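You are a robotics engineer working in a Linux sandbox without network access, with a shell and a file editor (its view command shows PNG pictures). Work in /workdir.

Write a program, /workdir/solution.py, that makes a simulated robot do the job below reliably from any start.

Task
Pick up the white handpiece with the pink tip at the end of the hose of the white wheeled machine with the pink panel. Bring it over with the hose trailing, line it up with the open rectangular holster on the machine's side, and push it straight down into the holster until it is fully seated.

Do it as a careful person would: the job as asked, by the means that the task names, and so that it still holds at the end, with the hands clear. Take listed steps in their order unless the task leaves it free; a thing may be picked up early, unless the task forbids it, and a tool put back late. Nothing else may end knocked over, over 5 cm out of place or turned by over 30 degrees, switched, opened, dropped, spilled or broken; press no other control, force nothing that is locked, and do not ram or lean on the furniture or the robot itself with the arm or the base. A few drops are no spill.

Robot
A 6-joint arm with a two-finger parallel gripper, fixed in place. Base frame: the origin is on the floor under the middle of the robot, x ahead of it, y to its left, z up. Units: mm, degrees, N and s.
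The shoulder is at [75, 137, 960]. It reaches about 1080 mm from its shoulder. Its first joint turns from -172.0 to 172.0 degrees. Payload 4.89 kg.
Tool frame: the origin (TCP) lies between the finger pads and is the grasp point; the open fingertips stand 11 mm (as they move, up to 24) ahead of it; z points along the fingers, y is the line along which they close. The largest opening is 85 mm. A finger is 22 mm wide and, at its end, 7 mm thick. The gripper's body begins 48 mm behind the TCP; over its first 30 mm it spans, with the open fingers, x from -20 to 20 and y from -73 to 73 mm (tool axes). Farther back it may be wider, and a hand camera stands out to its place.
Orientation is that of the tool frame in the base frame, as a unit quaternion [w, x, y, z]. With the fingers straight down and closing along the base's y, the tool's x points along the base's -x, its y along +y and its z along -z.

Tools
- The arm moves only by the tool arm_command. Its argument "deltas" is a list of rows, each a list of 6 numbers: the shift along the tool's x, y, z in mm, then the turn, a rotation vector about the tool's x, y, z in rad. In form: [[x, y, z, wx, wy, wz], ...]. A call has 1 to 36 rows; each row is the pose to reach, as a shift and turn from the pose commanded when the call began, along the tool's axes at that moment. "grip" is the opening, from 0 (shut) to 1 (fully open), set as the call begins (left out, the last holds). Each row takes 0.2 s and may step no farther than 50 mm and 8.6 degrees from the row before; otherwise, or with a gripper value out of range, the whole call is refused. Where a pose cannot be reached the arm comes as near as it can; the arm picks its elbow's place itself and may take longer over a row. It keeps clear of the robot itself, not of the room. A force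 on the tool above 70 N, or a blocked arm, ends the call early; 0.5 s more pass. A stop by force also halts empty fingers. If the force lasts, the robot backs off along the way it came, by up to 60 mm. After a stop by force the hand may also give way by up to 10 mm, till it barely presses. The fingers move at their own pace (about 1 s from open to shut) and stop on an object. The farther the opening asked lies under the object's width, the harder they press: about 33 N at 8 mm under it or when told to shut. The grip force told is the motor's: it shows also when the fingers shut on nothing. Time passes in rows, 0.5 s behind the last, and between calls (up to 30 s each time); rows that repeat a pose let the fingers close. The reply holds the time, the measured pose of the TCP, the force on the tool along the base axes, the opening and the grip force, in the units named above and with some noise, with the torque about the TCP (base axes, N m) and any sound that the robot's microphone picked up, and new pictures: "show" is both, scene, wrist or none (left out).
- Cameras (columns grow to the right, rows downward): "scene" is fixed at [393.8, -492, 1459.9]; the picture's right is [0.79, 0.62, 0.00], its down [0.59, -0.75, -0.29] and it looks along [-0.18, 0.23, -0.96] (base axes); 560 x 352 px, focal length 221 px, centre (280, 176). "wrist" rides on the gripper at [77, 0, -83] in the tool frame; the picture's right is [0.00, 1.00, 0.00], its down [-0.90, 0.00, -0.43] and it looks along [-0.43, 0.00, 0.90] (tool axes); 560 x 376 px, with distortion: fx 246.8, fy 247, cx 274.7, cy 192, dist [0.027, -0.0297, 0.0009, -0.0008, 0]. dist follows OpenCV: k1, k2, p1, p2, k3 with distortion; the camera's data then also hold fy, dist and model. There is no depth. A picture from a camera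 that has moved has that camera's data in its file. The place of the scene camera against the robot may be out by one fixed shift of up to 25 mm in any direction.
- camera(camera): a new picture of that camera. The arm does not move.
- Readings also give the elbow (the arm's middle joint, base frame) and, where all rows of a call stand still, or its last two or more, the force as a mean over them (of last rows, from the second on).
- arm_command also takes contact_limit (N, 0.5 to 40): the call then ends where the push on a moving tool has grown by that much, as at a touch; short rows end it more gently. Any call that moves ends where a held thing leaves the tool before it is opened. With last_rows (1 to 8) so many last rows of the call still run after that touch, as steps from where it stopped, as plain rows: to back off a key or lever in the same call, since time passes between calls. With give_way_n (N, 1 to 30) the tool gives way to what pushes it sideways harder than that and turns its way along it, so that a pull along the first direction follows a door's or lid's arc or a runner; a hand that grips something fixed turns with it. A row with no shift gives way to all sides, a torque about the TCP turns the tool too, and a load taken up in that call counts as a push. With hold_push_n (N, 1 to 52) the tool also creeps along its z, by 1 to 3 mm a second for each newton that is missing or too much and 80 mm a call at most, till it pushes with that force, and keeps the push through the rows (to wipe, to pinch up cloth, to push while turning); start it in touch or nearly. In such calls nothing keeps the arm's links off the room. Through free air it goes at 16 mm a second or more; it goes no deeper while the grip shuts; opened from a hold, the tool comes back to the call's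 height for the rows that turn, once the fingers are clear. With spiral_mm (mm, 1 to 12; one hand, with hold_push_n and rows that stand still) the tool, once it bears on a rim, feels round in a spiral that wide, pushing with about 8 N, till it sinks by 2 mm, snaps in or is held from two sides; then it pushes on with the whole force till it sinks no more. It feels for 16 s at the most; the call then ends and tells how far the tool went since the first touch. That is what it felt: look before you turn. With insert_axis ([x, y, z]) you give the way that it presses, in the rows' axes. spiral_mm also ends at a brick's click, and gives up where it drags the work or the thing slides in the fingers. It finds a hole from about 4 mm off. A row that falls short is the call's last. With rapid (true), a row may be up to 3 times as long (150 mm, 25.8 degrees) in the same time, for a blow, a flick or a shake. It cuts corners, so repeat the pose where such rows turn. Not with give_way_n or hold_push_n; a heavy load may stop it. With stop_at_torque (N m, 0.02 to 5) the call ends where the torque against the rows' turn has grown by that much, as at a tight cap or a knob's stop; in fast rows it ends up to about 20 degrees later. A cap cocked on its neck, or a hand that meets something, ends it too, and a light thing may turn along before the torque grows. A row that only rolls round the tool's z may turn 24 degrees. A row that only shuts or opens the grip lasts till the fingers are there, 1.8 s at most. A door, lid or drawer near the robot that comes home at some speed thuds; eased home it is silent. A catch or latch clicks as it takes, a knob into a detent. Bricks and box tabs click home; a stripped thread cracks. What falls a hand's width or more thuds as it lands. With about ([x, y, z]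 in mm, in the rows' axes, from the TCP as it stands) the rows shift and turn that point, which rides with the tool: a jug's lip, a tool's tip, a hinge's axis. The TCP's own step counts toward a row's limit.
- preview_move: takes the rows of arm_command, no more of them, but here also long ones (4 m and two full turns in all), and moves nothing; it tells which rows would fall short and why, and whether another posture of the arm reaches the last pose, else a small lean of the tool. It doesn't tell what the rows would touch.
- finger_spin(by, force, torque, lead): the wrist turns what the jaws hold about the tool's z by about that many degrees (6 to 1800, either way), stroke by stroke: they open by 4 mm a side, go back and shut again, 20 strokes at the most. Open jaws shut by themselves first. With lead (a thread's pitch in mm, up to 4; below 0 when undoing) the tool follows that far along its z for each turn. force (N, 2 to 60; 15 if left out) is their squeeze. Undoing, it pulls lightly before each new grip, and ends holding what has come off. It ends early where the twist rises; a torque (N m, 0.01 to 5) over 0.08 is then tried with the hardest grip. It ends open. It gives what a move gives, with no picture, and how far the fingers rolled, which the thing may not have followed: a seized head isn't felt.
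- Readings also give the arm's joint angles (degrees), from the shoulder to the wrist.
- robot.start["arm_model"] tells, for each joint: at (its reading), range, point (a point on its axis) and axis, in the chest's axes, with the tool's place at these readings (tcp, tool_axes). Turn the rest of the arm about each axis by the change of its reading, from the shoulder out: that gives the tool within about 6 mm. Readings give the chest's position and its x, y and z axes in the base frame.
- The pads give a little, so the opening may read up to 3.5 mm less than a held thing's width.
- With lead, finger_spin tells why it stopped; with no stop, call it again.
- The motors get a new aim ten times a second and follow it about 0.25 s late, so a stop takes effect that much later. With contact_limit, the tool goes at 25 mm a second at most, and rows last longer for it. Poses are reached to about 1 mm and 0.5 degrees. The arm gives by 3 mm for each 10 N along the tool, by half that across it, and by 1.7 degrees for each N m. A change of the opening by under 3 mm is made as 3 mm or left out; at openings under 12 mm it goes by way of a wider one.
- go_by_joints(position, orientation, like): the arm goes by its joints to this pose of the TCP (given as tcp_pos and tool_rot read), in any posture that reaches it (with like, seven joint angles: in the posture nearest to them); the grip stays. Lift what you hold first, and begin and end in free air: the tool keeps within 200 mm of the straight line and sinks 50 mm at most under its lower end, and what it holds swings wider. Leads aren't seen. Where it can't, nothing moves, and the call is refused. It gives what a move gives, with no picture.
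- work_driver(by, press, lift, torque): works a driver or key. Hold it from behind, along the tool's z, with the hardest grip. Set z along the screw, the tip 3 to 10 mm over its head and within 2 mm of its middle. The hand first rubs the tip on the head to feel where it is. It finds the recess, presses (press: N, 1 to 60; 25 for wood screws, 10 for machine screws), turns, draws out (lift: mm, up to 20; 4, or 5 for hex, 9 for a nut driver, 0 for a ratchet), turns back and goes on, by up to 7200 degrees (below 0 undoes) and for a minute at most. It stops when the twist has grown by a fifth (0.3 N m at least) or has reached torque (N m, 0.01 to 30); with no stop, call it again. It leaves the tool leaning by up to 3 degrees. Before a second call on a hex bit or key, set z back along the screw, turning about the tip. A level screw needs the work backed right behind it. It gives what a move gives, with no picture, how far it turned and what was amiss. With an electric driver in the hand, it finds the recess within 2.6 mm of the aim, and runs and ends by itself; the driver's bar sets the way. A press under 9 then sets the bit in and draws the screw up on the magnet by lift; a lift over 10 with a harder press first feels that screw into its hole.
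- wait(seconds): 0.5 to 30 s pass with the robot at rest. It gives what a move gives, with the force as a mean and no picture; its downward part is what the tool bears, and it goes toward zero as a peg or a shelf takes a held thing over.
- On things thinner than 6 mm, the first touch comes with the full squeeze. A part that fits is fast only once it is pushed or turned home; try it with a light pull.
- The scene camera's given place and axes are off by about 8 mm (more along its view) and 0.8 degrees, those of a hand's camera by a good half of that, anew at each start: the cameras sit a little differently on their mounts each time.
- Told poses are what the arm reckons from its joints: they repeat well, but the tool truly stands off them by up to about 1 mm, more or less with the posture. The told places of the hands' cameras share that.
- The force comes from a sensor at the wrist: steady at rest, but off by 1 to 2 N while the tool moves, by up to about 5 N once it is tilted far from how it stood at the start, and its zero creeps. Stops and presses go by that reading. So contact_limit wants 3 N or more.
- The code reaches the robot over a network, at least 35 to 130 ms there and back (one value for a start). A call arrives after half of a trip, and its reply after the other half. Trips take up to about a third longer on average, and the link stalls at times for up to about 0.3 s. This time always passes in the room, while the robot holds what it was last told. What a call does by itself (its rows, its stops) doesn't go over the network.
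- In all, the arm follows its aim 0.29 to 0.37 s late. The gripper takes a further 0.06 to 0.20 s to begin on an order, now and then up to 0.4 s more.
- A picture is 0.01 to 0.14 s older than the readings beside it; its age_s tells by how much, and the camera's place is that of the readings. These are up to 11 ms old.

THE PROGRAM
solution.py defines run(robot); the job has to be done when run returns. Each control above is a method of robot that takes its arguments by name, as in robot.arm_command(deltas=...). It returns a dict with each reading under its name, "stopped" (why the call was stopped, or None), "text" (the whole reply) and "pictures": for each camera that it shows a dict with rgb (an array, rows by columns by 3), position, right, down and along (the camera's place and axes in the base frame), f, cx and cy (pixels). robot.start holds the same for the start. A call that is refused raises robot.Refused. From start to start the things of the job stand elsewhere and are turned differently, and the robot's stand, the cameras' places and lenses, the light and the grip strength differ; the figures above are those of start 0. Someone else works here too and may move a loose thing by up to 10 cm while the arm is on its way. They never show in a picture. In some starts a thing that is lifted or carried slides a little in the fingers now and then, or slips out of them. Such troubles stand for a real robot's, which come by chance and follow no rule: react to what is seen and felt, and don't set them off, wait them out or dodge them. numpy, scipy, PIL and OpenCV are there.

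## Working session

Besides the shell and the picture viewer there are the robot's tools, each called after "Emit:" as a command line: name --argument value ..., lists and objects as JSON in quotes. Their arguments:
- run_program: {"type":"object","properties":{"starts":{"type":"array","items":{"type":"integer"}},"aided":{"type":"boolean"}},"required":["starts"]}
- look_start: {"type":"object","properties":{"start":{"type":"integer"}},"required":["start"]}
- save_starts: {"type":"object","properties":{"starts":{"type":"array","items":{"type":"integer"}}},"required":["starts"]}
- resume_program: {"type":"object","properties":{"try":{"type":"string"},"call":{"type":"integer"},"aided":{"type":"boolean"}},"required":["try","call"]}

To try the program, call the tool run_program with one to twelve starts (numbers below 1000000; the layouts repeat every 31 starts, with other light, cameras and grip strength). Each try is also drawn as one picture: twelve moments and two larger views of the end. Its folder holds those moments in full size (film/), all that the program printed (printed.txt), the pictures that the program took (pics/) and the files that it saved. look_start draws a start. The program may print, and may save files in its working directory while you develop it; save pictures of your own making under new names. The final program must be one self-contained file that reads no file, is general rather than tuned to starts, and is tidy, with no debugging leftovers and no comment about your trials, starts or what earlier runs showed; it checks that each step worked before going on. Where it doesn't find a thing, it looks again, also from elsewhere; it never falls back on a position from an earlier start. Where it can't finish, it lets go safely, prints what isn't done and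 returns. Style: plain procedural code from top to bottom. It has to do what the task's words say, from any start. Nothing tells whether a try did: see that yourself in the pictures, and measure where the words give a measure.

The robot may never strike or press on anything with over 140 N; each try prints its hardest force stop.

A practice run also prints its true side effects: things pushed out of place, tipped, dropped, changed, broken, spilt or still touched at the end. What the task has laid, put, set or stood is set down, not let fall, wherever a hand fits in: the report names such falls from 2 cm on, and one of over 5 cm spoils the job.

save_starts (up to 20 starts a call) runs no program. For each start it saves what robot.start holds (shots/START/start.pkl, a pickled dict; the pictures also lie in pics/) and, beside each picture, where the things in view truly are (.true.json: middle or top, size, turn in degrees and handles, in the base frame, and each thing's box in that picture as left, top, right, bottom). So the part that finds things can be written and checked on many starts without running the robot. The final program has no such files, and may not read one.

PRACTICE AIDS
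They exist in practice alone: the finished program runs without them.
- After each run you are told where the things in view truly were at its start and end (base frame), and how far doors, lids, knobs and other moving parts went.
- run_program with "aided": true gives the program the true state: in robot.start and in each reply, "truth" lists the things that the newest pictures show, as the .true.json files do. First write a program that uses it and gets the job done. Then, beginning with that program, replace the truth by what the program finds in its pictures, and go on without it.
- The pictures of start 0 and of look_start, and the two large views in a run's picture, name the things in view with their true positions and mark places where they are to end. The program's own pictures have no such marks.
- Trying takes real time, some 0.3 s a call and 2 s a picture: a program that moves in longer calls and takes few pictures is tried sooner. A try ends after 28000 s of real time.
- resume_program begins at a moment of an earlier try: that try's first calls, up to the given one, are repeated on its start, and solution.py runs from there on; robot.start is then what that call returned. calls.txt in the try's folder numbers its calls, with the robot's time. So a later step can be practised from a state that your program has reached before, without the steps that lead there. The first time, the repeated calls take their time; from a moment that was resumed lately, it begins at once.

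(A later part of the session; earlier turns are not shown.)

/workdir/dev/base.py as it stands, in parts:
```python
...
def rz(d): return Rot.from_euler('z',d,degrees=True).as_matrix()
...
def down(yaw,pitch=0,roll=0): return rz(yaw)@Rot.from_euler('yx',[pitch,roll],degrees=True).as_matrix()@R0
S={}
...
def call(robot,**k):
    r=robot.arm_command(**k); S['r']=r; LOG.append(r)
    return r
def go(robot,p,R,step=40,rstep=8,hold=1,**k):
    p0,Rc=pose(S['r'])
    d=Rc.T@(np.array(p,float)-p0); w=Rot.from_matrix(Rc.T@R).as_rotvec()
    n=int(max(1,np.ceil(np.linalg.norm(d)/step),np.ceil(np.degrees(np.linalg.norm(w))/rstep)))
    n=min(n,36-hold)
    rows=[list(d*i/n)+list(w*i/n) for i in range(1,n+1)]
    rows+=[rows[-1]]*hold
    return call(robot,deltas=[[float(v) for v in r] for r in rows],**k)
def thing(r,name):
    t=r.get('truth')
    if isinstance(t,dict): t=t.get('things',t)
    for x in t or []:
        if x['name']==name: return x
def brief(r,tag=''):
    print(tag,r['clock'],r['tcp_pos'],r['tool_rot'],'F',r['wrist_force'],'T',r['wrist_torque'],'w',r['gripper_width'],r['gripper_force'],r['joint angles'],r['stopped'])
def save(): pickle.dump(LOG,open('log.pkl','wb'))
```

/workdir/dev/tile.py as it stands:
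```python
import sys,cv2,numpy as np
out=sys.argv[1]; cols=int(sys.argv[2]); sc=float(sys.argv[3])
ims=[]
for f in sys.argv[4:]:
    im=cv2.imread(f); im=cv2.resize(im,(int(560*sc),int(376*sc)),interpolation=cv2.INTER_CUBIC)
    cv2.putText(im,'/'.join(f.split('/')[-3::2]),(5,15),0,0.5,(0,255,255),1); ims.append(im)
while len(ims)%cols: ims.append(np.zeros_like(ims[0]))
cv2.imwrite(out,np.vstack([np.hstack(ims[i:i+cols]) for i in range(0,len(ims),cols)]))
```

```bash
cd /workdir; P=runs/004_start7/pics; python3 dev/tile.py dev/a.png 3 1 $P/{004,005,006,008,009,010,011,012,015,017,018}_wrist.png $P/018_scene.png
```

```text
(no output)
```

View /workdir/dev/a.png

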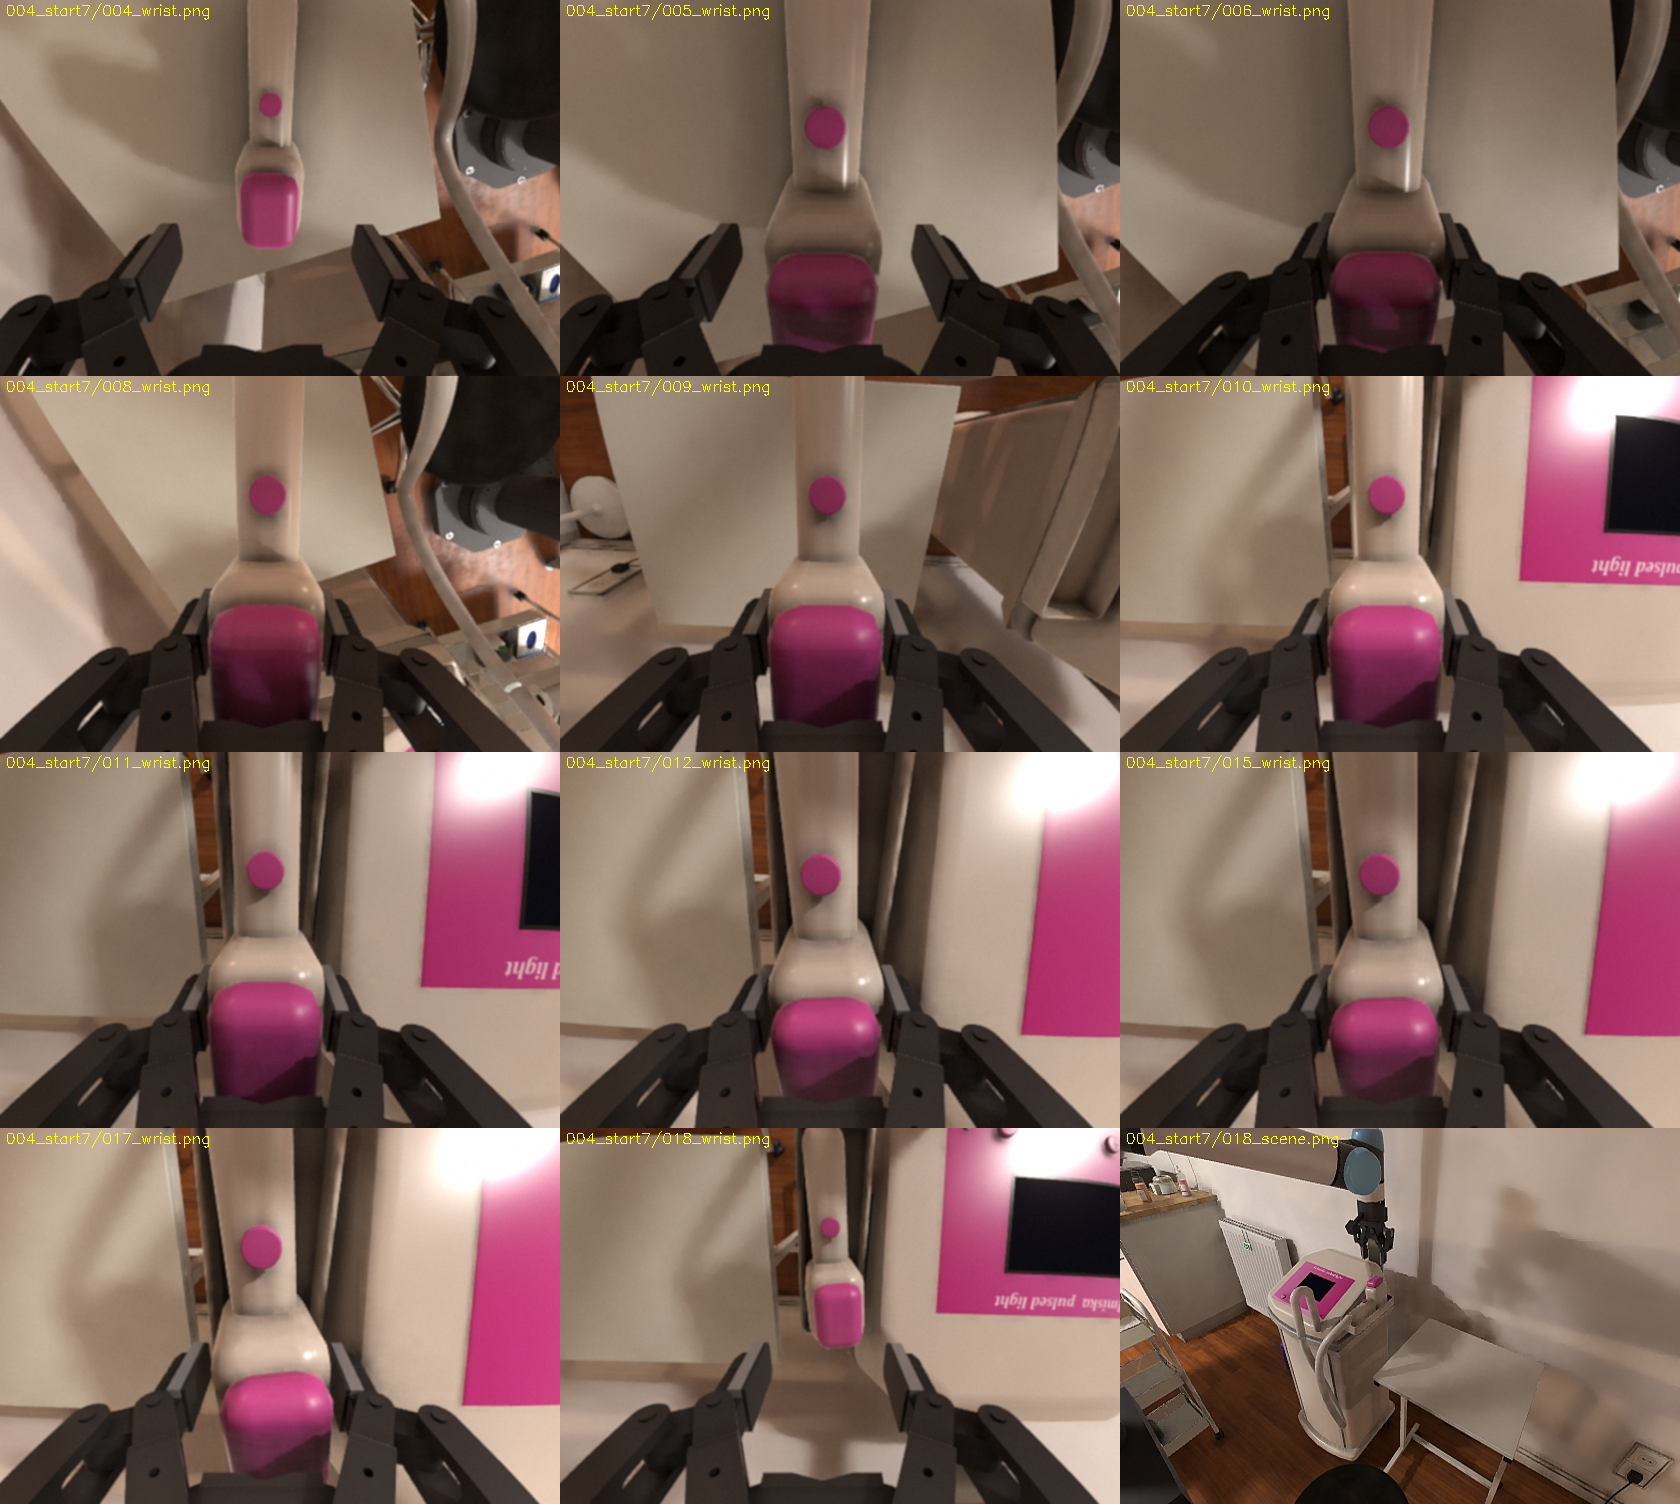

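```bash
cd /workdir; cat > dev/exp1.py <<'E'
def hpinfo(r):
    h=thing(r,'light pulse handpiece'); t=thing(r,'handpiece trigger button')
    print('      hp',h and (h['centre'],h['yaw'],h['tilt'],h['foot_top_z']),t and (t['axis'],t['now']))
HEAD={67:-203,122:-148,57:147,73:-197,126:-144,176:-94,139:-131}
def run(robot):
    r=S['r']=robot.start
    r=go(robot,[650,-300,1080],down(0),show='wrist')
    hp=thing(r,'light pulse handpiece'); ho=thing(r,'handpiece holster')
    c=np.array(hp['centre']); t=np.array(ho['top']); a=hp['yaw']+90; b=ho['yaw']+90
    a=HEAD.get(int(hp['yaw']),a)
    flip=0
    if NEAREST and abs(a-b)>90: b+=180*np.sign(a-b)
    if max(a,b)>135: flip=-180
    U,W=(GU,GW) if not flip else (38,64)
    print('a,b',a,b,flip)
    g=c+rz(a)@[U,0,W-50]
    def step(tag,p,R,**k):
        r=go(robot,p,R,**k)
        m=rz(-yaw[0])
        print(tag,r['clock'],r['tcp_pos'],'F',np.round(m@r['wrist_force'],1),'T',np.round(m@r['wrist_torque'],2),'w',r['gripper_width'],r['joint angles'][-1],r['stopped'] and r['stopped'][:40])
        if 'show' in k: hpinfo(r)
        return r
    yaw=[a]
    step('over',[g[0],g[1],1000],down((a+flip)/2),grip=0.7 if U<0 else 1)
    step('over',g+[0,0,130],down(a+flip))
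    step('at',g,down(a+flip),step=15,hold=3,show='wrist')
    r=call(robot,deltas=[[0]*6]*6,grip=0); brief(r,'grip')
    e=t+rz(b)@[U,0,W]
    step('lift',[g[0],g[1],e[2]+70],down(a+flip),step=15,show='wrist',hold=3)
    mid=np.array([e[0],min(g[1],e[1]-170),e[2]+70])
    n=int(np.ceil(abs(a-b)/45))
    for i in range(1,n+1):
        yaw[0]=a+(b-a)*i/n
        step('turn %d'%yaw[0],np.array([g[0],g[1],mid[2]])*(1-i/n)+mid*i/n,down(yaw[0]+flip),rstep=5,hold=3)
    step('carry',e+[0,0,70],down(b+flip),step=20,show='wrist',hold=3)
    r=step('in',e+[0,0,-10],down(b+flip),step=4,show='wrist',contact_limit=6,hold=0)
    r=call(robot,deltas=[[0]*6]*10,hold_push_n=15,show='wrist'); brief(r,'push'); hpinfo(r)
    r=call(robot,deltas=[[0]*6]*10,hold_push_n=3)
    r=call(robot,deltas=[[0]*6]*5,grip=(r['gripper_width']+9)/85); brief(r,'open')
    step('up',e+[0,0,140],down(b+flip),step=10,show='wrist',hold=3)
    robot.wait(seconds=3)
    hpinfo(robot.camera(camera='wrist'))
    save()
E
(cat dev/base.py; echo "NEAREST=False; GU,GW=-20,42"; cat dev/exp1.py) > solution.py
```

```text
(no output)
```

Emit:
run_program --starts '[7,0,1,6,5,2]' --aided true

```text
start 7: the program ran to its end; ended at 44 s after 16 calls; force stops 0; side effects: handpiece was dropped, not set down; handpiece was not pressed home; picture: runs/005_start7/film.png
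truly, at the start (base frame, mm): light pulse handpiece middle [784.0, -362.0, 712.0], turned -18.0 degrees; handpiece holster top [739.0, -99.0, 779.0], turned -85.0 degrees; light pulse machine minus button middle [614.0, 191.0, 789.0], slid to -0.0 (shut 0.0, open 4.0); light pulse machine plus button middle [618.0, 151.0, 789.0], slid to -0.0 (shut 0.0, open 4.0); light pulse machine ready button middle [627.0, 41.0, 789.0], slid to -0.0 (shut 0.0, open 4.0)
truly, at the end (base frame, mm): light pulse handpiece middle [774.0, -326.0, 712.0], turned -19.0 degrees; handpiece holster top [739.0, -99.0, 779.0], turned -85.0 degrees; light pulse machine ready button middle [627.0, 42.0, 789.0], slid to -0.0 (shut 0.0, open 4.0); light pulse machine plus button middle [618.0, 151.0, 789.0], slid to -0.0 (shut 0.0, open 4.0); handpiece trigger button middle [768.0, -342.0, 717.0], slid to -0.0 (shut 0.0, open 4.0); light pulse machine minus button middle [615.0, 191.0, 789.0], slid to -0.0 (shut 0.0, open 4.0); handpiece hose middle [585.0, -248.0, 624.0]
truly, parts that move: light pulse machine minus button slides from 0 (shut) to 4 (open) mm: -0 at the start, -0 to -0 on the way, -0 at the end; light pulse machine plus button slides from 0 (shut) to 4 (open) mm: -0 at the start, -0 to -0 on the way, -0 at the end; light pulse machine ready button slides from 0 (shut) to 4 (open) mm: -0 at the start, -0 to -0 on the way, -0 at the end; handpiece trigger button slides from 0 (shut) to 4 (open) mm: -0 at the start, -0 to -0 on the way, -0 at the end
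a,b 72.0 5.0 0
over 5.5 [777.4, -380.5, 999.3] F [ 0.1 -0.1  0.6] T [0.01 0.01 0.01] w 59.1 -73.4 None
over 7.4 [778.7, -380.3, 834.0] F [-0.2 -0.4  0.5] T [ 0.06 -0.01  0.  ] w 59.1 -109.4 None
at 10.5 [777.7, -381.9, 704.7] F [-0.4 -0.2  0.5] T [ 0.02 -0.04  0.  ] w 59.1 -109.5 None
      hp ([784.0, -362.0, 712.0], -18.0, 0, [662.0, 762.0]) ([0.0, 0.0, -1.0], -0.0)
grip 13.0 [777.9, -381.7, 703.9] [0.003, -0.586, 0.81, -0.002] F [0.7, -0.7, 0.7] T [0.0, 0.24, -0.06] w 32.0 33.5 [-37.6, 61.6, 0.0, 62.0, 123.9, 89.8, -109.4] None
lift 16.9 [779.3, -380.1, 891.0] F [ 1.   0.8 -8.2] T [-0.21 -0.06 -0.21] w 32.0 -109.3 None
      hp ([786.0, -360.0, 899.0], -18.0, 0, [848.0, 949.0]) ([0.0, 0.0, -1.0], -0.0)
turn 38 19.6 [748.2, -381.7, 891.1] F [ 0.1 -0.6 -7.1] T [-0.19  0.19  0.17] w 32.0 -77.8 None
turn 5 22.3 [719.1, -381.1, 891.6] F [-0.4 -1.9 -6. ] T [-0.3   0.27  0.46] w 32.0 -45.1 None
carry 26.6 [720.4, -100.9, 890.9] F [-0.9 -3.8 -6. ] T [-0.37  0.31  0.73] w 32.0 -25.7 None
      hp ([751.0, -97.0, 884.0], -83.0, 25, [800.0, 967.0]) ([-0.42, -0.05, -0.9], -0.0)
in 29.0 [720.7, -100.7, 866.2] F [-0.6 -3.7 -5.1] T [-0.36  0.36  0.75] w 32.4 -26.1 stopped in row 9: the force on the tool 
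      hp ([751.0, -97.0, 859.0], -83.0, 25, [776.0, 942.0]) ([-0.41, -0.06, -0.91], -0.0)
push 31.7 [721.4, -100.8, 857.7] [0.011, -0.047, 0.999, 0.002] F [-3.6, -3.7, 5.3] T [-0.21, -0.31, 0.81] w 32.4 33.8 [-20.4, 32.3, 0.0, 92.2, 125.6, 89.4, -25.8] None
      hp ([750.0, -97.0, 854.0], -83.0, 20, [776.0, 931.0]) ([-0.33, -0.05, -0.94], -0.0)
open 36.7 [721.0, -98.7, 860.0] [0.004, -0.048, 0.999, 0.001] F [-2.4, 2.7, 0.2] T [0.06, -0.04, 0.08] w 42.0 1.5 [-20.2, 32.3, 0.0, 91.5, 124.2, 89.7, -25.6] None
up 40.2 [717.9, -102.1, 959.5] F [ 0.1 -0.1 -0.1] T [ 0.01  0.02 -0.01] w 41.6 -24.5 None
      hp ([774.0, -326.0, 712.0], -19.0, 0, [662.0, 762.0]) ([0.0, 0.0, -1.0], -0.0)
      hp ([774.0, -326.0, 712.0], -19.0, 0, [662.0, 762.0]) ([0.0, 0.0, -1.0], -0.0)

start 0: the program ran to its end; ended at 60 s after 19 calls; force stops 0; side effects: handpiece on the floor; handpiece was not pressed home; picture: runs/005_start0/film.png
truly, at the start (base frame, mm): light pulse handpiece middle [666.0, -407.0, 712.0], turned 67.0 degrees; handpiece holster top [674.0, -191.0, 779.0], turned -90.0 degrees; light pulse machine plus button middle [575.0, 69.0, 789.0], slid to -0.0 (shut 0.0, open 4.0); light pulse machine minus button middle [575.0, 109.0, 789.0], slid to -0.0 (shut 0.0, open 4.0); light pulse machine ready button middle [575.0, -41.0, 789.0], slid to -0.0 (shut 0.0, open 4.0)
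truly, at the end (base frame, mm): light pulse handpiece middle [304.0, -91.0, 75.0], turned 165.0 degrees; handpiece holster top [306.0, 27.0, 779.0], turned -146.0 degrees
truly, parts that move: light pulse machine plus button slides from 0 (shut) to 4 (open) mm: -0 at the start, -0 to -0 on the way, -0 at the end; light pulse machine minus button slides from 0 (shut) to 4 (open) mm: -0 at the start, -0 to -0 on the way, -0 at the end; light pulse machine ready button slides from 0 (shut) to 4 (open) mm: -0 at the start, -0 to -0 on the way, -0 at the end; handpiece trigger button slides from 0 (shut) to 4 (open) mm: -0 at the start, -0 to -0 on the way, -0 at the end
a,b -203 0.0 0
over 6.5 [684.9, -414.5, 999.8] F [0.4 0.3 0.6] T [-0.04  0.04  0.01] w 59.1 57.5 None
over 10.0 [684.3, -415.4, 834.5] F [0.4 0.1 0.7] T [-0.01  0.06  0.02] w 59.1 159.1 None
at 13.1 [684.4, -415.7, 703.7] F [0.  0.2 0.5] T [-0.04  0.01  0.01] w 59.1 159.0 None
      hp ([666.0, -407.0, 712.0], 67.0, 0, [662.0, 762.0]) ([0.0, 0.0, -1.0], -0.0)
grip 15.6 [684.4, -415.7, 703.7] [0.001, 0.98, -0.199, 0.0] F [0.2, 0.2, 0.4] T [0.03, -0.02, 0.01] w 32.0 32.9 [-43.9, 54.4, 0.0, 77.5, 132.0, 90.0, 159.0] None
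lift 19.6 [684.0, -413.9, 891.1] F [ 1.1 -0.2 -8.1] T [ 0.23 -0.1   0.15] w 32.0 159.0 None
      hp ([665.0, -406.0, 899.0], 67.0, 0, [849.0, 950.0]) ([-0.01, -0.01, -1.0], -0.0)
turn -162 22.7 [679.0, -416.2, 891.6] F [-0.6  1.9 -6. ] T [ 0.24  0.25 -0.47] w 32.0 119.1 None
turn -121 25.8 [673.1, -414.4, 891.6] F [-0.3  3.8 -5.2] T [ 0.49  0.29 -0.97] w 32.0 77.9 None
turn -81 28.9 [667.9, -415.1, 890.6] F [ 2.1  9.2 -7. ] T [ 0.55 -0.21 -2.06] w 40.5 38.2 None
turn -40 32.0 [661.9, -414.8, 891.3] F [11.1 10.9 -6.1] T [ 0.6  -0.38 -3.18] w 48.1 -2.9 None
turn 0 35.1 [649.4, -415.4, 890.8] F [ 0.1  0.7 -6.6] T [ 0.5   0.12 -0.57] w 45.5 -50.0 None
carry 38.9 [650.2, -190.9, 887.0] F [-0.8  0.2 -7.5] T [ 0.34  0.01 -0.49] w 40.0 -30.9 None
      hp ([672.0, -196.0, 872.0], -103.0, 30, [782.0, 962.0]) ([-0.45, 0.22, -0.87], -0.0)
in 43.6 [654.0, -191.0, 811.6] F [ 0.9  0.2 -6.1] T [ 0.27  0.23 -0.46] w 37.5 -30.4 None
      hp ([676.0, -196.0, 792.0], -102.0, 39, [696.0, 888.0]) ([-0.62, 0.13, -0.77], -0.0)
push 46.3 [654.7, -191.0, 766.1] [-0.001, -0.002, 1.0, -0.002] F [0.7, 0.1, -5.5] T [0.27, 0.26, -0.47] w 36.3 32.8 [-30.1, 36.3, 0.0, 102.4, 138.7, 90.2, -30.3] None
      hp ([677.0, -195.0, 745.0], -100.0, 42, [647.0, 842.0]) ([-0.66, 0.11, -0.74], -0.0)
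open 51.2 [654.8, -191.7, 758.4] [-0.001, -0.002, 1.0, -0.002] F [-0.3, -0.1, -0.1] T [0.01, -0.04, 0.01] w 45.5 0.1 [-30.1, 37.1, 0.0, 102.5, 139.6, 90.2, -30.3] None
up 56.7 [652.7, -190.6, 961.2] F [-0.1  0.1 -0.1] T [ 0.   -0.02 -0.01] w 45.5 -30.2 None
      hp ([304.0, -91.0, 75.0], 165.0, 90, [-5.0, 155.0]) None
      hp ([304.0, -91.0, 75.0], 165.0, 90, [-5.0, 155.0]) None

start 1: the program ran to its end; ended at 56 s after 18 calls; force stops 0; side effects: handpiece was not pressed home; picture: runs/005_start1/film.png
truly, at the start (base frame, mm): light pulse handpiece middle [665.0, -557.0, 712.0], turned 122.0 degrees; handpiece holster top [641.0, -258.0, 779.0], turned -96.0 degrees
truly, at the end (base frame, mm): light pulse handpiece middle [552.0, -559.0, 730.0], turned 106.0 degrees; handpiece holster top [642.0, -258.0, 779.0], turned -96.0 degrees; light pulse machine ready button middle [557.0, -100.0, 789.0], slid to -0.0 (shut 0.0, open 4.0); light pulse machine plus button middle [569.0, 9.0, 789.0], slid to -0.0 (shut 0.0, open 4.0); handpiece hose middle [511.0, -273.0, 649.0]; light pulse machine minus button middle [573.0, 49.0, 789.0], slid to -0.0 (shut 0.0, open 4.0)
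truly, parts that move: light pulse machine ready button slides from 0 (shut) to 4 (open) mm: -0 at the start, -0 to -0 on the way, -0 at the end; light pulse machine plus button slides from 0 (shut) to 4 (open) mm: -0 at the start, -0 to -0 on the way, -0 at the end; handpiece trigger button slides from 0 (shut) to 4 (open) mm: -0 at the start, -0 to -0 on the way, -0 at the end; light pulse machine minus button slides from 0 (shut) to 4 (open) mm: -0 at the start, -0 to -0 on the way, -0 at the end
a,b -148 -6.0 0
over 5.4 [681.8, -546.8, 999.6] F [-0.8 -0.8  0.2] T [ 0.1  -0.14  0.01] w 59.2 23.5 None
over 8.4 [682.3, -547.1, 834.6] F [-0.7  0.1  0.6] T [-0.02 -0.11  0.  ] w 59.2 97.5 None
at 11.6 [682.6, -545.9, 704.1] F [-0.3 -0.3  0.2] T [ 0.05 -0.05 -0.01] w 59.2 97.3 None
      hp ([665.0, -557.0, 712.0], 122.0, 0, [662.0, 762.0]) ([0.0, 0.0, -1.0], -0.0)
grip 14.2 [682.4, -545.7, 704.1] [0.001, 0.961, 0.276, 0.001] F [-1.1, 0.7, 0.4] T [-0.2, 0.13, 0.04] w 31.9 32.7 [-50.6, 63.6, 0.0, 57.5, 121.3, 89.9, 97.3] None
lift 18.2 [681.3, -546.7, 890.1] F [  0.5  -4.5 -10.8] T [ 0.36 -0.35  0.46] w 31.9 96.6 None
      hp ([665.0, -558.0, 898.0], 123.0, 2, [845.0, 951.0]) ([-0.02, -0.02, -1.0], -0.0)
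turn -112 21.0 [668.0, -547.1, 892.0] F [-1.8  1.1 -6.3] T [ 0.19  0.12 -0.28] w 31.9 62.0 None
turn -77 24.0 [651.2, -546.9, 890.3] F [-0.4  2.6 -7.3] T [ 0.21  0.19 -0.49] w 31.9 25.2 None
turn -41 27.0 [636.1, -545.4, 890.9] F [ 0.4  3.4 -6.9] T [ 0.5   0.32 -0.74] w 31.9 -11.7 None
turn -6 30.0 [621.0, -546.2, 891.1] F [ 1.6  3.8 -7.4] T [ 0.95  0.18 -0.84] w 32.3 -47.9 None
carry 34.4 [614.4, -257.2, 883.1] F [ 1.6  0.7 -6.2] T [ 0.55  0.09 -0.26] w 32.3 -32.0 None
      hp ([634.0, -260.0, 891.0], -96.0, 1, [839.0, 943.0]) ([0.02, 0.0, -1.0], -0.0)
in 38.8 [620.2, -256.9, 821.3] F [ 1.6  1.7 -3.9] T [ 0.31  0.16 -0.24] w 31.9 -31.0 stopped in row 19: the force on the tool
      hp ([640.0, -260.0, 829.0], -97.0, 0, [779.0, 879.0]) ([0.0, 0.01, -1.0], -0.0)
push 41.6 [619.5, -257.4, 821.4] [0.0, 0.052, 0.999, -0.004] F [-0.6, 2.8, 9.7] T [0.31, 0.26, -0.28] w 31.9 32.8 [-37.1, 30.0, 0.0, 102.6, 132.9, 90.4, -31.1] None
      hp ([640.0, -260.0, 829.0], -96.0, 0, [779.0, 879.0]) ([0.0, 0.0, -1.0], -0.0)
open 47.1 [620.0, -257.0, 821.3] [0.003, 0.05, 0.999, -0.004] F [2.7, 1.8, 1.9] T [0.19, -0.03, -0.3] w 39.9 11.6 [-37.1, 29.9, 0.0, 102.9, 133.3, 90.3, -31.4] None
up 52.0 [621.5, -254.7, 959.9] F [ 0.3  1.1 -0.1] T [-0.17  0.05  0.  ] w 40.3 -30.9 None
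      hp ([552.0, -559.0, 730.0], 106.0, 90, [658.0, 802.0]) None
      hp ([552.0, -559.0, 730.0], 106.0, 90, [658.0, 802.0]) None

start 6: the program ran to its end; ended at 48 s after 18 calls; force stops 0; side effects: handpiece on the floor; picture: runs/005_start6/film.png
truly, at the start (base frame, mm): light pulse handpiece middle [735.0, -294.0, 712.0], turned 57.0 degrees; charging dock middle [-2986.0, -586.0, 894.0], turned 9.0 degrees; handpiece hose middle [637.0, -287.0, 666.0]; handpiece trigger button middle [749.0, -303.0, 717.0], slid to -0.0 (shut 0.0, open 4.0)
truly, at the end (base frame, mm): handpiece holster top [736.0, -140.0, 779.0], turned -88.0 degrees; charging dock middle [-2986.0, -586.0, 894.0], turned 9.0 degrees; light pulse machine ready button middle [631.0, 6.0, 789.0], slid to -0.0 (shut 0.0, open 4.0); light pulse machine plus button middle [627.0, 116.0, 789.0], slid to -0.0 (shut 0.0, open 4.0); light pulse machine minus button middle [625.0, 156.0, 789.0], slid to -0.0 (shut 0.0, open 4.0)
truly, parts that move: handpiece trigger button slides from 0 (shut) to 4 (open) mm: -0 at the start, -0 to -0 on the way, -0 at the end; light pulse machine ready button slides from 0 (shut) to 4 (open) mm: -0 at the start, -0 to -0 on the way, -0 at the end; light pulse machine plus button slides from 0 (shut) to 4 (open) mm: -0 at the start, -0 to -0 on the way, -0 at the end; light pulse machine minus button slides from 0 (shut) to 4 (open) mm: -0 at the start, -0 to -0 on the way, -0 at the end
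a,b 147 2.0 -180
over 3.3 [702.9, -273.4, 999.8] F [ 0.5  0.2 -0.4] T [-0.02  0.07  0.  ] w 85.3 -17.7 None
over 5.0 [703.6, -273.7, 856.4] F [0.1 0.2 0.2] T [-0.04  0.01  0.01] w 85.3 -1.1 None
at 8.0 [702.6, -272.3, 725.8] F [ 0.3  0.2 -0.3] T [-0.02  0.02  0.  ] w 85.3 -1.1 None
      hp ([735.0, -294.0, 712.0], 57.0, 0, [662.0, 762.0]) None
grip 10.5 [702.6, -272.4, 725.9] [0.001, 0.286, 0.958, 0.0] F [-0.3, 0.0, -0.2] T [-0.04, 0.02, 0.01] w 49.9 25.5 [-34.0, 47.2, 0.0, 88.6, 135.9, 90.0, -0.8] None
lift 14.3 [703.7, -274.2, 912.6] F [ 1.2 -0.2 -8.6] T [-0.22 -0.41 -0.08] w 49.9 -1.1 None
      hp ([736.0, -295.0, 897.0], 57.0, 3, [843.0, 951.0]) None
turn 110 17.2 [721.4, -281.5, 914.2] F [ 0.6  0.5 -7.8] T [-0.19 -0.33 -0.01] w 49.9 35.1 None
turn 74 20.1 [738.4, -291.5, 912.9] F [-0.5 -0.  -7.2] T [-0.19 -0.05  0.28] w 49.9 71.6 None
turn 38 22.9 [755.8, -300.4, 912.8] F [-1.7 -1.2 -6.6] T [-0.36  0.14  0.69] w 49.9 108.1 None
turn 2 25.8 [774.2, -309.1, 912.9] F [-1.5 -2.6 -5.5] T [-0.54  0.32  0.99] w 50.4 144.3 None
carry 28.8 [778.9, -138.4, 916.7] F [-1.7 -2.8 -5.4] T [-0.5   0.5   0.92] w 51.2 157.1 None
      hp ([742.0, -142.0, 910.0], -85.0, 13, [840.0, 979.0]) ([-0.23, -0.01, -0.97], -0.0)
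in 33.0 [775.7, -137.1, 855.9] F [-1.8 -3.1 -4.8] T [-0.36  0.5   0.95] w 51.5 155.3 stopped in row 18: the force on the tool
      hp ([739.0, -142.0, 851.0], -83.0, 17, [777.0, 925.0]) ([-0.29, -0.04, -0.96], -0.0)
push 35.7 [775.6, -137.7, 855.6] [0.005, 0.999, 0.033, -0.006] F [-5.2, -4.1, 9.7] T [-0.14, 0.39, 1.02] w 51.5 26.1 [-21.2, 40.2, 0.0, 78.3, 118.0, 90.8, 155.0] None
      hp ([739.0, -143.0, 850.0], -83.0, 17, [777.0, 924.0]) ([-0.28, -0.04, -0.96], -0.0)
open 40.2 [776.5, -137.4, 858.2] [0.018, 0.999, 0.041, -0.019] F [1.6, -2.2, 0.7] T [-0.05, -0.03, 0.07] w 61.6 1.4 [-20.5, 40.5, 0.0, 76.9, 116.3, 92.7, 154.9] None
up 44.1 [772.9, -138.8, 979.1] F [ 0.   0.4 -0.5] T [-0.04  0.    0.  ] w 60.8 156.3 None
      hp ([648.0, -330.0, 714.0], 50.0, 3, [658.0, 769.0]) ([0.06, -0.02, -1.0], -0.0)
      hp ([625.0, -173.0, 44.0], 168.0, 97, [-3.0, 92.0]) None

start 5: the program ran to its end; ended at 39 s after 15 calls; force stops 0; side effects: none; picture: runs/005_start5/film.png
truly, at the start (base frame, mm): light pulse handpiece middle [678.0, -337.0, 712.0], turned -99.0 degrees; handpiece holster top [672.0, -201.0, 779.0], turned -93.0 degrees; light pulse machine ready button middle [579.0, -48.0, 789.0], slid to -0.0 (shut 0.0, open 4.0); light pulse machine plus button middle [584.0, 62.0, 789.0], slid to -0.0 (shut 0.0, open 4.0); light pulse machine minus button middle [586.0, 102.0, 789.0], slid to -0.0 (shut 0.0, open 4.0); handpiece trigger button middle [661.0, -334.0, 717.0], slid to -0.0 (shut 0.0, open 4.0)
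truly, at the end (base frame, mm): light pulse handpiece middle [671.0, -189.0, 834.0], turned -93.0 degrees; handpiece holster top [672.0, -201.0, 779.0], turned -93.0 degrees; handpiece trigger button middle [654.0, -186.0, 838.0], slid to -0.0 (shut 0.0, open 4.0); light pulse machine ready button middle [579.0, -48.0, 789.0], slid to -0.0 (shut 0.0, open 4.0); light pulse machine plus button middle [584.0, 62.0, 789.0], slid to -0.0 (shut 0.0, open 4.0); light pulse machine minus button middle [586.0, 102.0, 789.0], slid to -0.0 (shut 0.0, open 4.0); handpiece hose middle [486.0, -163.0, 636.0]
truly, parts that move: light pulse machine ready button slides from 0 (shut) to 4 (open) mm: -0 at the start, -0 to -0 on the way, -0 at the end; light pulse machine plus button slides from 0 (shut) to 4 (open) mm: -0 at the start, -0 to -0 on the way, -0 at the end; light pulse machine minus button slides from 0 (shut) to 4 (open) mm: -0 at the start, -0 to -0 on the way, -0 at the end; handpiece trigger button slides from 0 (shut) to 4 (open) mm: -0 at the start, -0 to -0 on the way, -0 at the end
a,b -9.0 -3.0 0
over 4.1 [657.6, -333.5, 1000.4] F [-0.1 -0.  -0.1] T [ 0.   -0.01  0.  ] w 59.1 -35.7 None
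over 6.1 [658.4, -333.9, 833.9] F [ 0.1  0.  -0.1] T [-0.    0.01  0.01] w 59.1 -31.7 None
at 9.2 [658.3, -333.8, 704.3] F [-0.   0.1 -0.1] T [-0.01  0.01  0.01] w 59.1 -31.2 None
      hp ([678.0, -337.0, 712.0], -99.0, 0, [662.0, 762.0]) ([0.0, 0.0, -1.0], -0.0)
grip 11.7 [658.3, -333.7, 704.3] [-0.002, 0.079, 0.997, 0.001] F [0.1, 0.5, 0.1] T [-0.02, 0.03, 0.07] w 32.0 27.1 [-40.4, 48.2, 0.0, 91.1, 139.0, 90.0, -31.3] None
lift 15.6 [657.2, -333.2, 891.2] F [-0.5  0.  -9.3] T [-0.08 -0.32 -0.01] w 32.0 -31.3 None
      hp ([672.0, -336.0, 901.0], -99.0, 9, [837.0, 965.0]) ([0.16, -0.04, -0.99], -0.0)
turn -3 17.3 [652.2, -370.2, 890.2] F [ 0.1  1.5 -9.3] T [-0.11 -0.2  -0.14] w 32.0 -40.0 None
carry 20.4 [651.5, -200.4, 890.6] F [ 0.1 -1.1 -9.7] T [-0.26 -0.31  0.15] w 32.0 -28.3 None
      hp ([664.0, -201.0, 901.0], -93.0, 15, [829.0, 972.0]) ([0.25, -0.02, -0.97], -0.0)
in 24.1 [652.6, -200.8, 839.3] F [ 0.  -0.6 -8.2] T [-0.28 -0.09  0.14] w 32.0 -28.0 stopped in row 15: the force on the tool
      hp ([665.0, -201.0, 849.0], -93.0, 14, [779.0, 920.0]) ([0.24, -0.02, -0.97], -0.0)
push 26.8 [652.6, -200.3, 824.1] [-0.008, 0.025, 1.0, 0.001] F [2.1, -0.2, 0.8] T [-0.11, 0.21, 0.09] w 32.0 26.6 [-30.9, 31.0, 0.0, 99.9, 130.0, 90.3, -28.0] None
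      hp ([672.0, -201.0, 830.0], -93.0, 1, [779.0, 882.0]) ([0.02, 0.0, -1.0], -0.0)
open 31.5 [652.1, -200.1, 823.9] [0.002, 0.026, 1.0, -0.003] F [-0.2, 0.1, -0.2] T [-0.02, -0.02, 0.01] w 41.6 0.1 [-31.0, 30.5, 0.0, 101.2, 132.1, 90.1, -28.1] None
up 35.6 [651.6, -199.6, 960.5] F [-0.1 -0.3 -0.6] T [ 0.05 -0.01 -0.02] w 41.6 -28.1 None
      hp ([671.0, -189.0, 834.0], -93.0, 19, [776.0, 892.0]) ([0.01, -0.32, -0.95], -0.0)
      hp ([671.0, -189.0, 834.0], -93.0, 19, [776.0, 892.0]) ([0.01, -0.32, -0.95], -0.0)

start 2: the program ran to its end; ended at 48 s after 16 calls; force stops 0; side effects: handpiece on the floor; handpiece was dropped, not set down; picture: runs/005_start2/film.png
truly, at the start (base frame, mm): light pulse handpiece middle [767.0, -410.0, 712.0], turned 2.0 degrees; handpiece holster top [673.0, -157.0, 779.0], turned -86.0 degrees; light pulse machine plus button middle [555.0, 94.0, 789.0], slid to -0.0 (shut 0.0, open 4.0); light pulse machine minus button middle [552.0, 134.0, 789.0], slid to -0.0 (shut 0.0, open 4.0); light pulse machine ready button middle [562.0, -16.0, 789.0], slid to -0.0 (shut 0.0, open 4.0)
truly, at the end (base frame, mm): light pulse handpiece middle [454.0, -135.0, 48.0], turned -171.0 degrees; handpiece holster top [667.0, -83.0, 779.0], turned -89.0 degrees; light pulse machine ready button middle [563.0, 64.0, 789.0], slid to -0.0 (shut 0.0, open 4.0); light pulse machine plus button middle [561.0, 174.0, 789.0], slid to -0.0 (shut 0.0, open 4.0); light pulse machine minus button middle [560.0, 214.0, 789.0], slid to -0.0 (shut 0.0, open 4.0)
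truly, parts that move: light pulse machine plus button slides from 0 (shut) to 4 (open) mm: -0 at the start, -0 to -0 on the way, -0 at the end; light pulse machine minus button slides from 0 (shut) to 4 (open) mm: -0 at the start, -0 to -0 on the way, -0 at the end; light pulse machine ready button slides from 0 (shut) to 4 (open) mm: -0 at the start, -0 to -0 on the way, -0 at the end; handpiece trigger button slides from 0 (shut) to 4 (open) mm: -0 at the start, -0 to -0 on the way, -0 at the end
a,b 92.0 4.0 0
over 5.3 [768.5, -429.7, 1000.0] F [0.2 0.3 0.8] T [-0.04  0.01  0.01] w 59.2 -86.3 None
over 7.4 [768.6, -430.7, 834.6] F [-0.1  0.   1.1] T [-0.   -0.02  0.01] w 59.2 -132.7 None
at 10.6 [767.7, -429.5, 703.8] F [-0.2 -0.1  0.7] T [ 0.02 -0.03  0.01] w 59.2 -132.7 None
      hp ([767.0, -410.0, 712.0], 2.0, 0, [662.0, 762.0]) ([0.0, 0.0, -1.0], -0.0)
grip 13.1 [767.6, -429.5, 703.9] [-0.002, 0.719, -0.695, 0.001] F [-0.5, 0.1, 0.7] T [0.01, -0.02, -0.02] w 31.9 32.8 [-40.6, 63.7, 0.0, 57.5, 121.3, 89.8, -132.7] None
lift 17.1 [768.0, -429.7, 890.4] F [ 1.9  1.1 -7.8] T [-0.22 -0.05 -0.28] w 31.9 -132.3 None
      hp ([768.0, -410.0, 898.0], 2.0, 0, [848.0, 949.0]) ([0.0, 0.0, -1.0], -0.0)
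turn 48 20.2 [710.3, -431.6, 891.5] F [-0.8 -1.2 -6.5] T [-0.22  0.23  0.32] w 31.9 -92.0 None
turn 4 23.4 [652.8, -429.8, 891.3] F [-0.7 -2.7 -4.8] T [-0.47  0.34  0.68] w 31.9 -50.7 None
carry 27.5 [656.6, -158.3, 894.5] F [-0.8 -4.7 -3.3] T [-0.23  0.2   0.5 ] w 38.9 -31.2 None
      hp ([684.0, -151.0, 870.0], -74.0, 49, [768.0, 973.0]) None
in 32.4 [653.7, -157.0, 809.7] F [-0.5 -3.1 -3.6] T [-0.1   0.44  0.74] w 35.1 -32.1 None
      hp ([680.0, -151.0, 784.0], -78.0, 50, [682.0, 886.0]) None
push 35.2 [653.7, -156.3, 788.2] [-0.003, -0.041, 0.999, 0.003] F [-1.2, -3.2, -3.5] T [-0.12, 0.33, 0.77] w 35.1 32.5 [-27.4, 33.0, 0.0, 103.6, 136.3, 89.9, -32.1] None
      hp ([680.0, -151.0, 762.0], -78.0, 50, [660.0, 864.0]) None
open 39.9 [653.4, -156.3, 788.1] [0.003, -0.032, 0.999, 0.004] F [-0.2, -0.8, 0.8] T [0.14, -0.02, 0.0] w 44.7 0.1 [-27.6, 32.9, 0.0, 104.1, 137.1, 89.4, -31.4] None
up 44.8 [652.8, -159.1, 960.5] F [-0.3  0.  -0.2] T [-0.   -0.04  0.  ] w 44.7 -31.4 None
      hp ([454.0, -135.0, 48.0], -171.0, 92, [-3.0, 99.0]) None
      hp ([454.0, -135.0, 48.0], -171.0, 92, [-3.0, 99.0]) None
```

View /workdir/runs/005_start2/film.png

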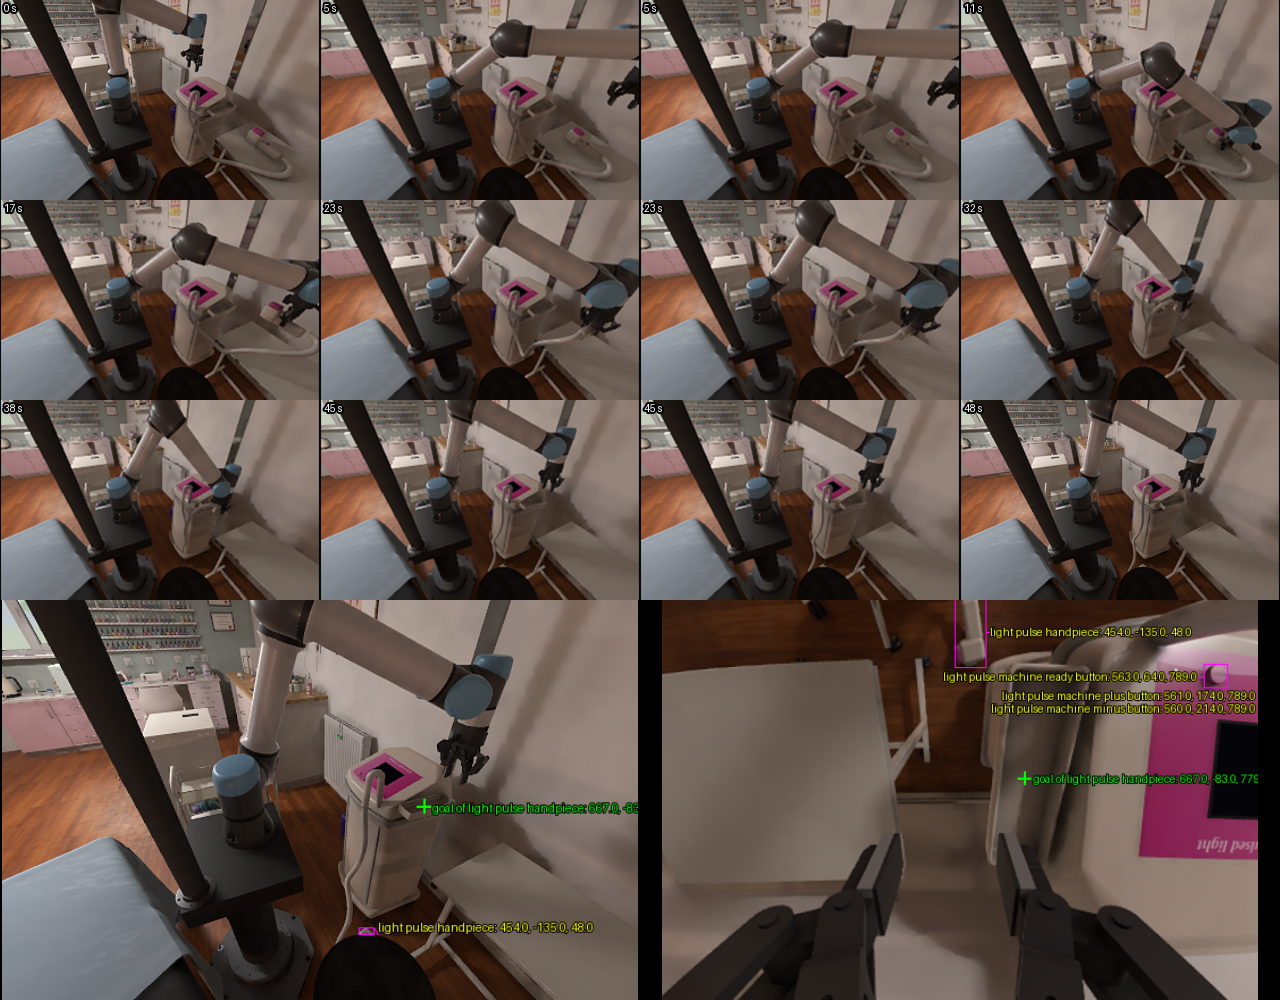

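View /workdir/runs/005_start1/film.png

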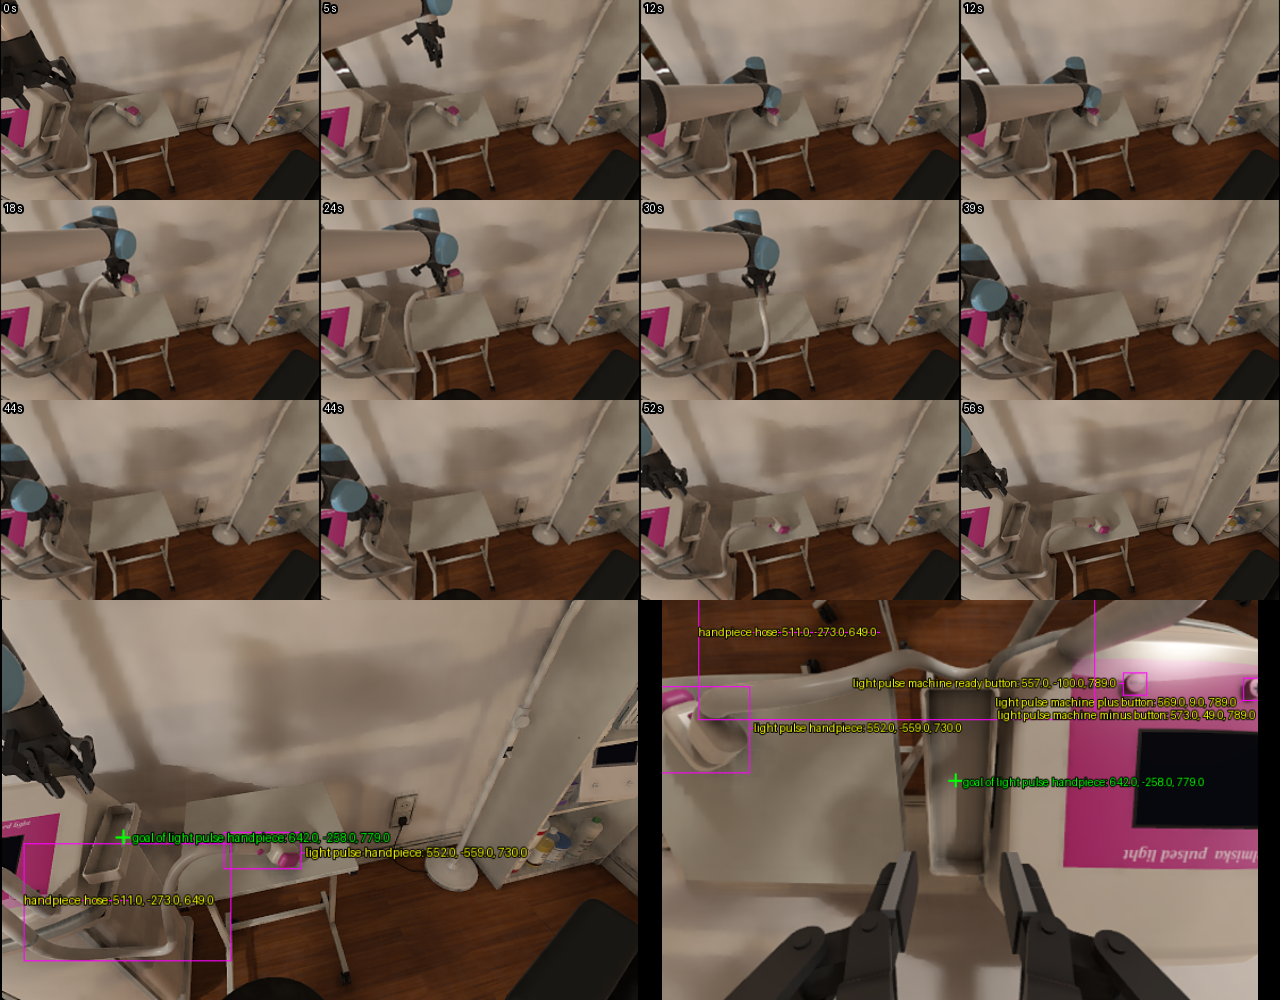

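View /workdir/runs/005_start0/film.png

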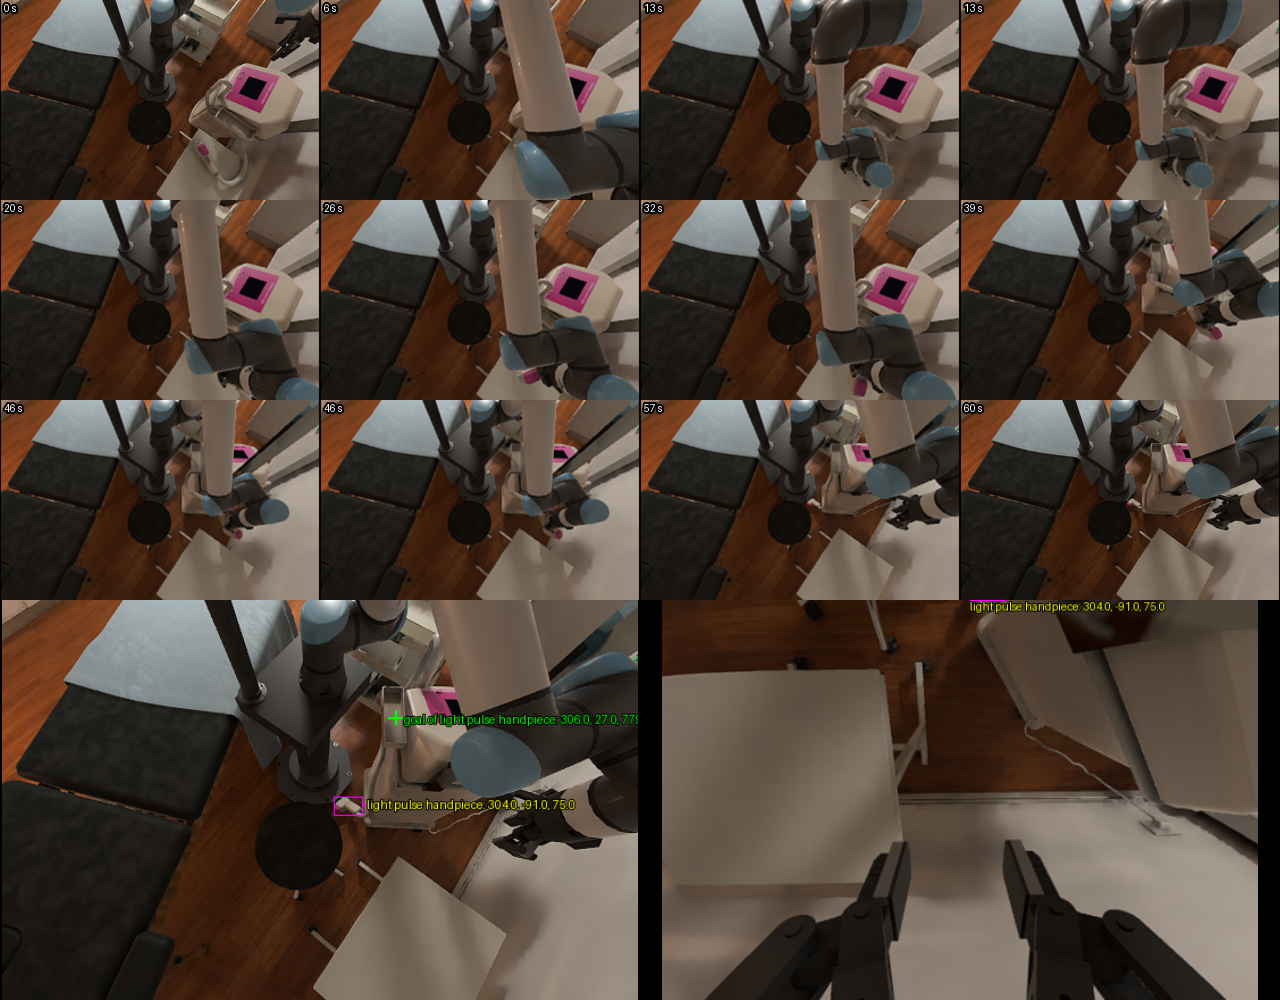

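```bash
cd /workdir; python3 - <<'E'
import pickle,glob
for f in ['runs/004_start7']+sorted(glob.glob('runs/005*')):
    L=pickle.load(open(f+'/log.pkl','rb'))
    print(f)
    for r in L:
        ks=[k for k in r if k not in ['stopped', 'text', 'clock', 'tcp_pos', 'tool_rot', 'wrist_force', 'wrist_torque', 'gripper_width', 'gripper_force', 'joint angles', 'elbow', "joints allow a turn about the tool's z of", 'chest position', 'chest axes', 'truth', 'pictures','mean force']]
        if ks: print('  ',r['clock'],{k:r[k] for k in ks})
        ex=[l for l in r['text'].split('\n') if l.split(':')[0] not in r and not l.startswith('stopped in')]
        if ex: print('  ',r['clock'],ex)
E
```

```text
runs/004_start7
   32.2 {'stopped in row 12': "the force on the tool changed by as much as was asked; the commanded pose now lies on the row's line, as far along as the tool got"}
runs/005_start0
   38.9 {'the forearm leant on something, up to 38 N': '', 'hardest press of base, trunk or arm so far': '37 N'}
   43.6 {'hardest press of base, trunk or arm so far': '37 N'}
   46.3 {'hardest press of base, trunk or arm so far': '37 N'}
   49.1 {'hardest press of base, trunk or arm so far': '37 N'}
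   51.2 {'heard': 'thud', 'hardest press of base, trunk or arm so far': '37 N'}
   56.7 {'hardest press of base, trunk or arm so far': '37 N'}
runs/005_start1
   38.8 {'stopped in row 19': "the force on the tool changed by as much as was asked; the commanded pose now lies on the row's line, as far along as the tool got"}
runs/005_start2
   39.9 {'heard': 'thud, thud'}
runs/005_start5
   24.1 {'stopped in row 15': "the force on the tool changed by as much as was asked; the commanded pose now lies on the row's line, as far along as the tool got"}
runs/005_start6
   33.0 {'stopped in row 18': "the force on the tool changed by as much as was asked; the commanded pose now lies on the row's line, as far along as the tool got"}
   40.2 {'out of reach, approached as far as the arm can': "row 1 (row 1: the arm can't take that pose from this posture; short by 0.0 mm and 4.0 degrees)"}
runs/005_start7
   29.0 {'stopped in row 9': "the force on the tool changed by as much as was asked; the commanded pose now lies on the row's line, as far along as the tool got"}
   40.2 {'heard': 'thud'}
```

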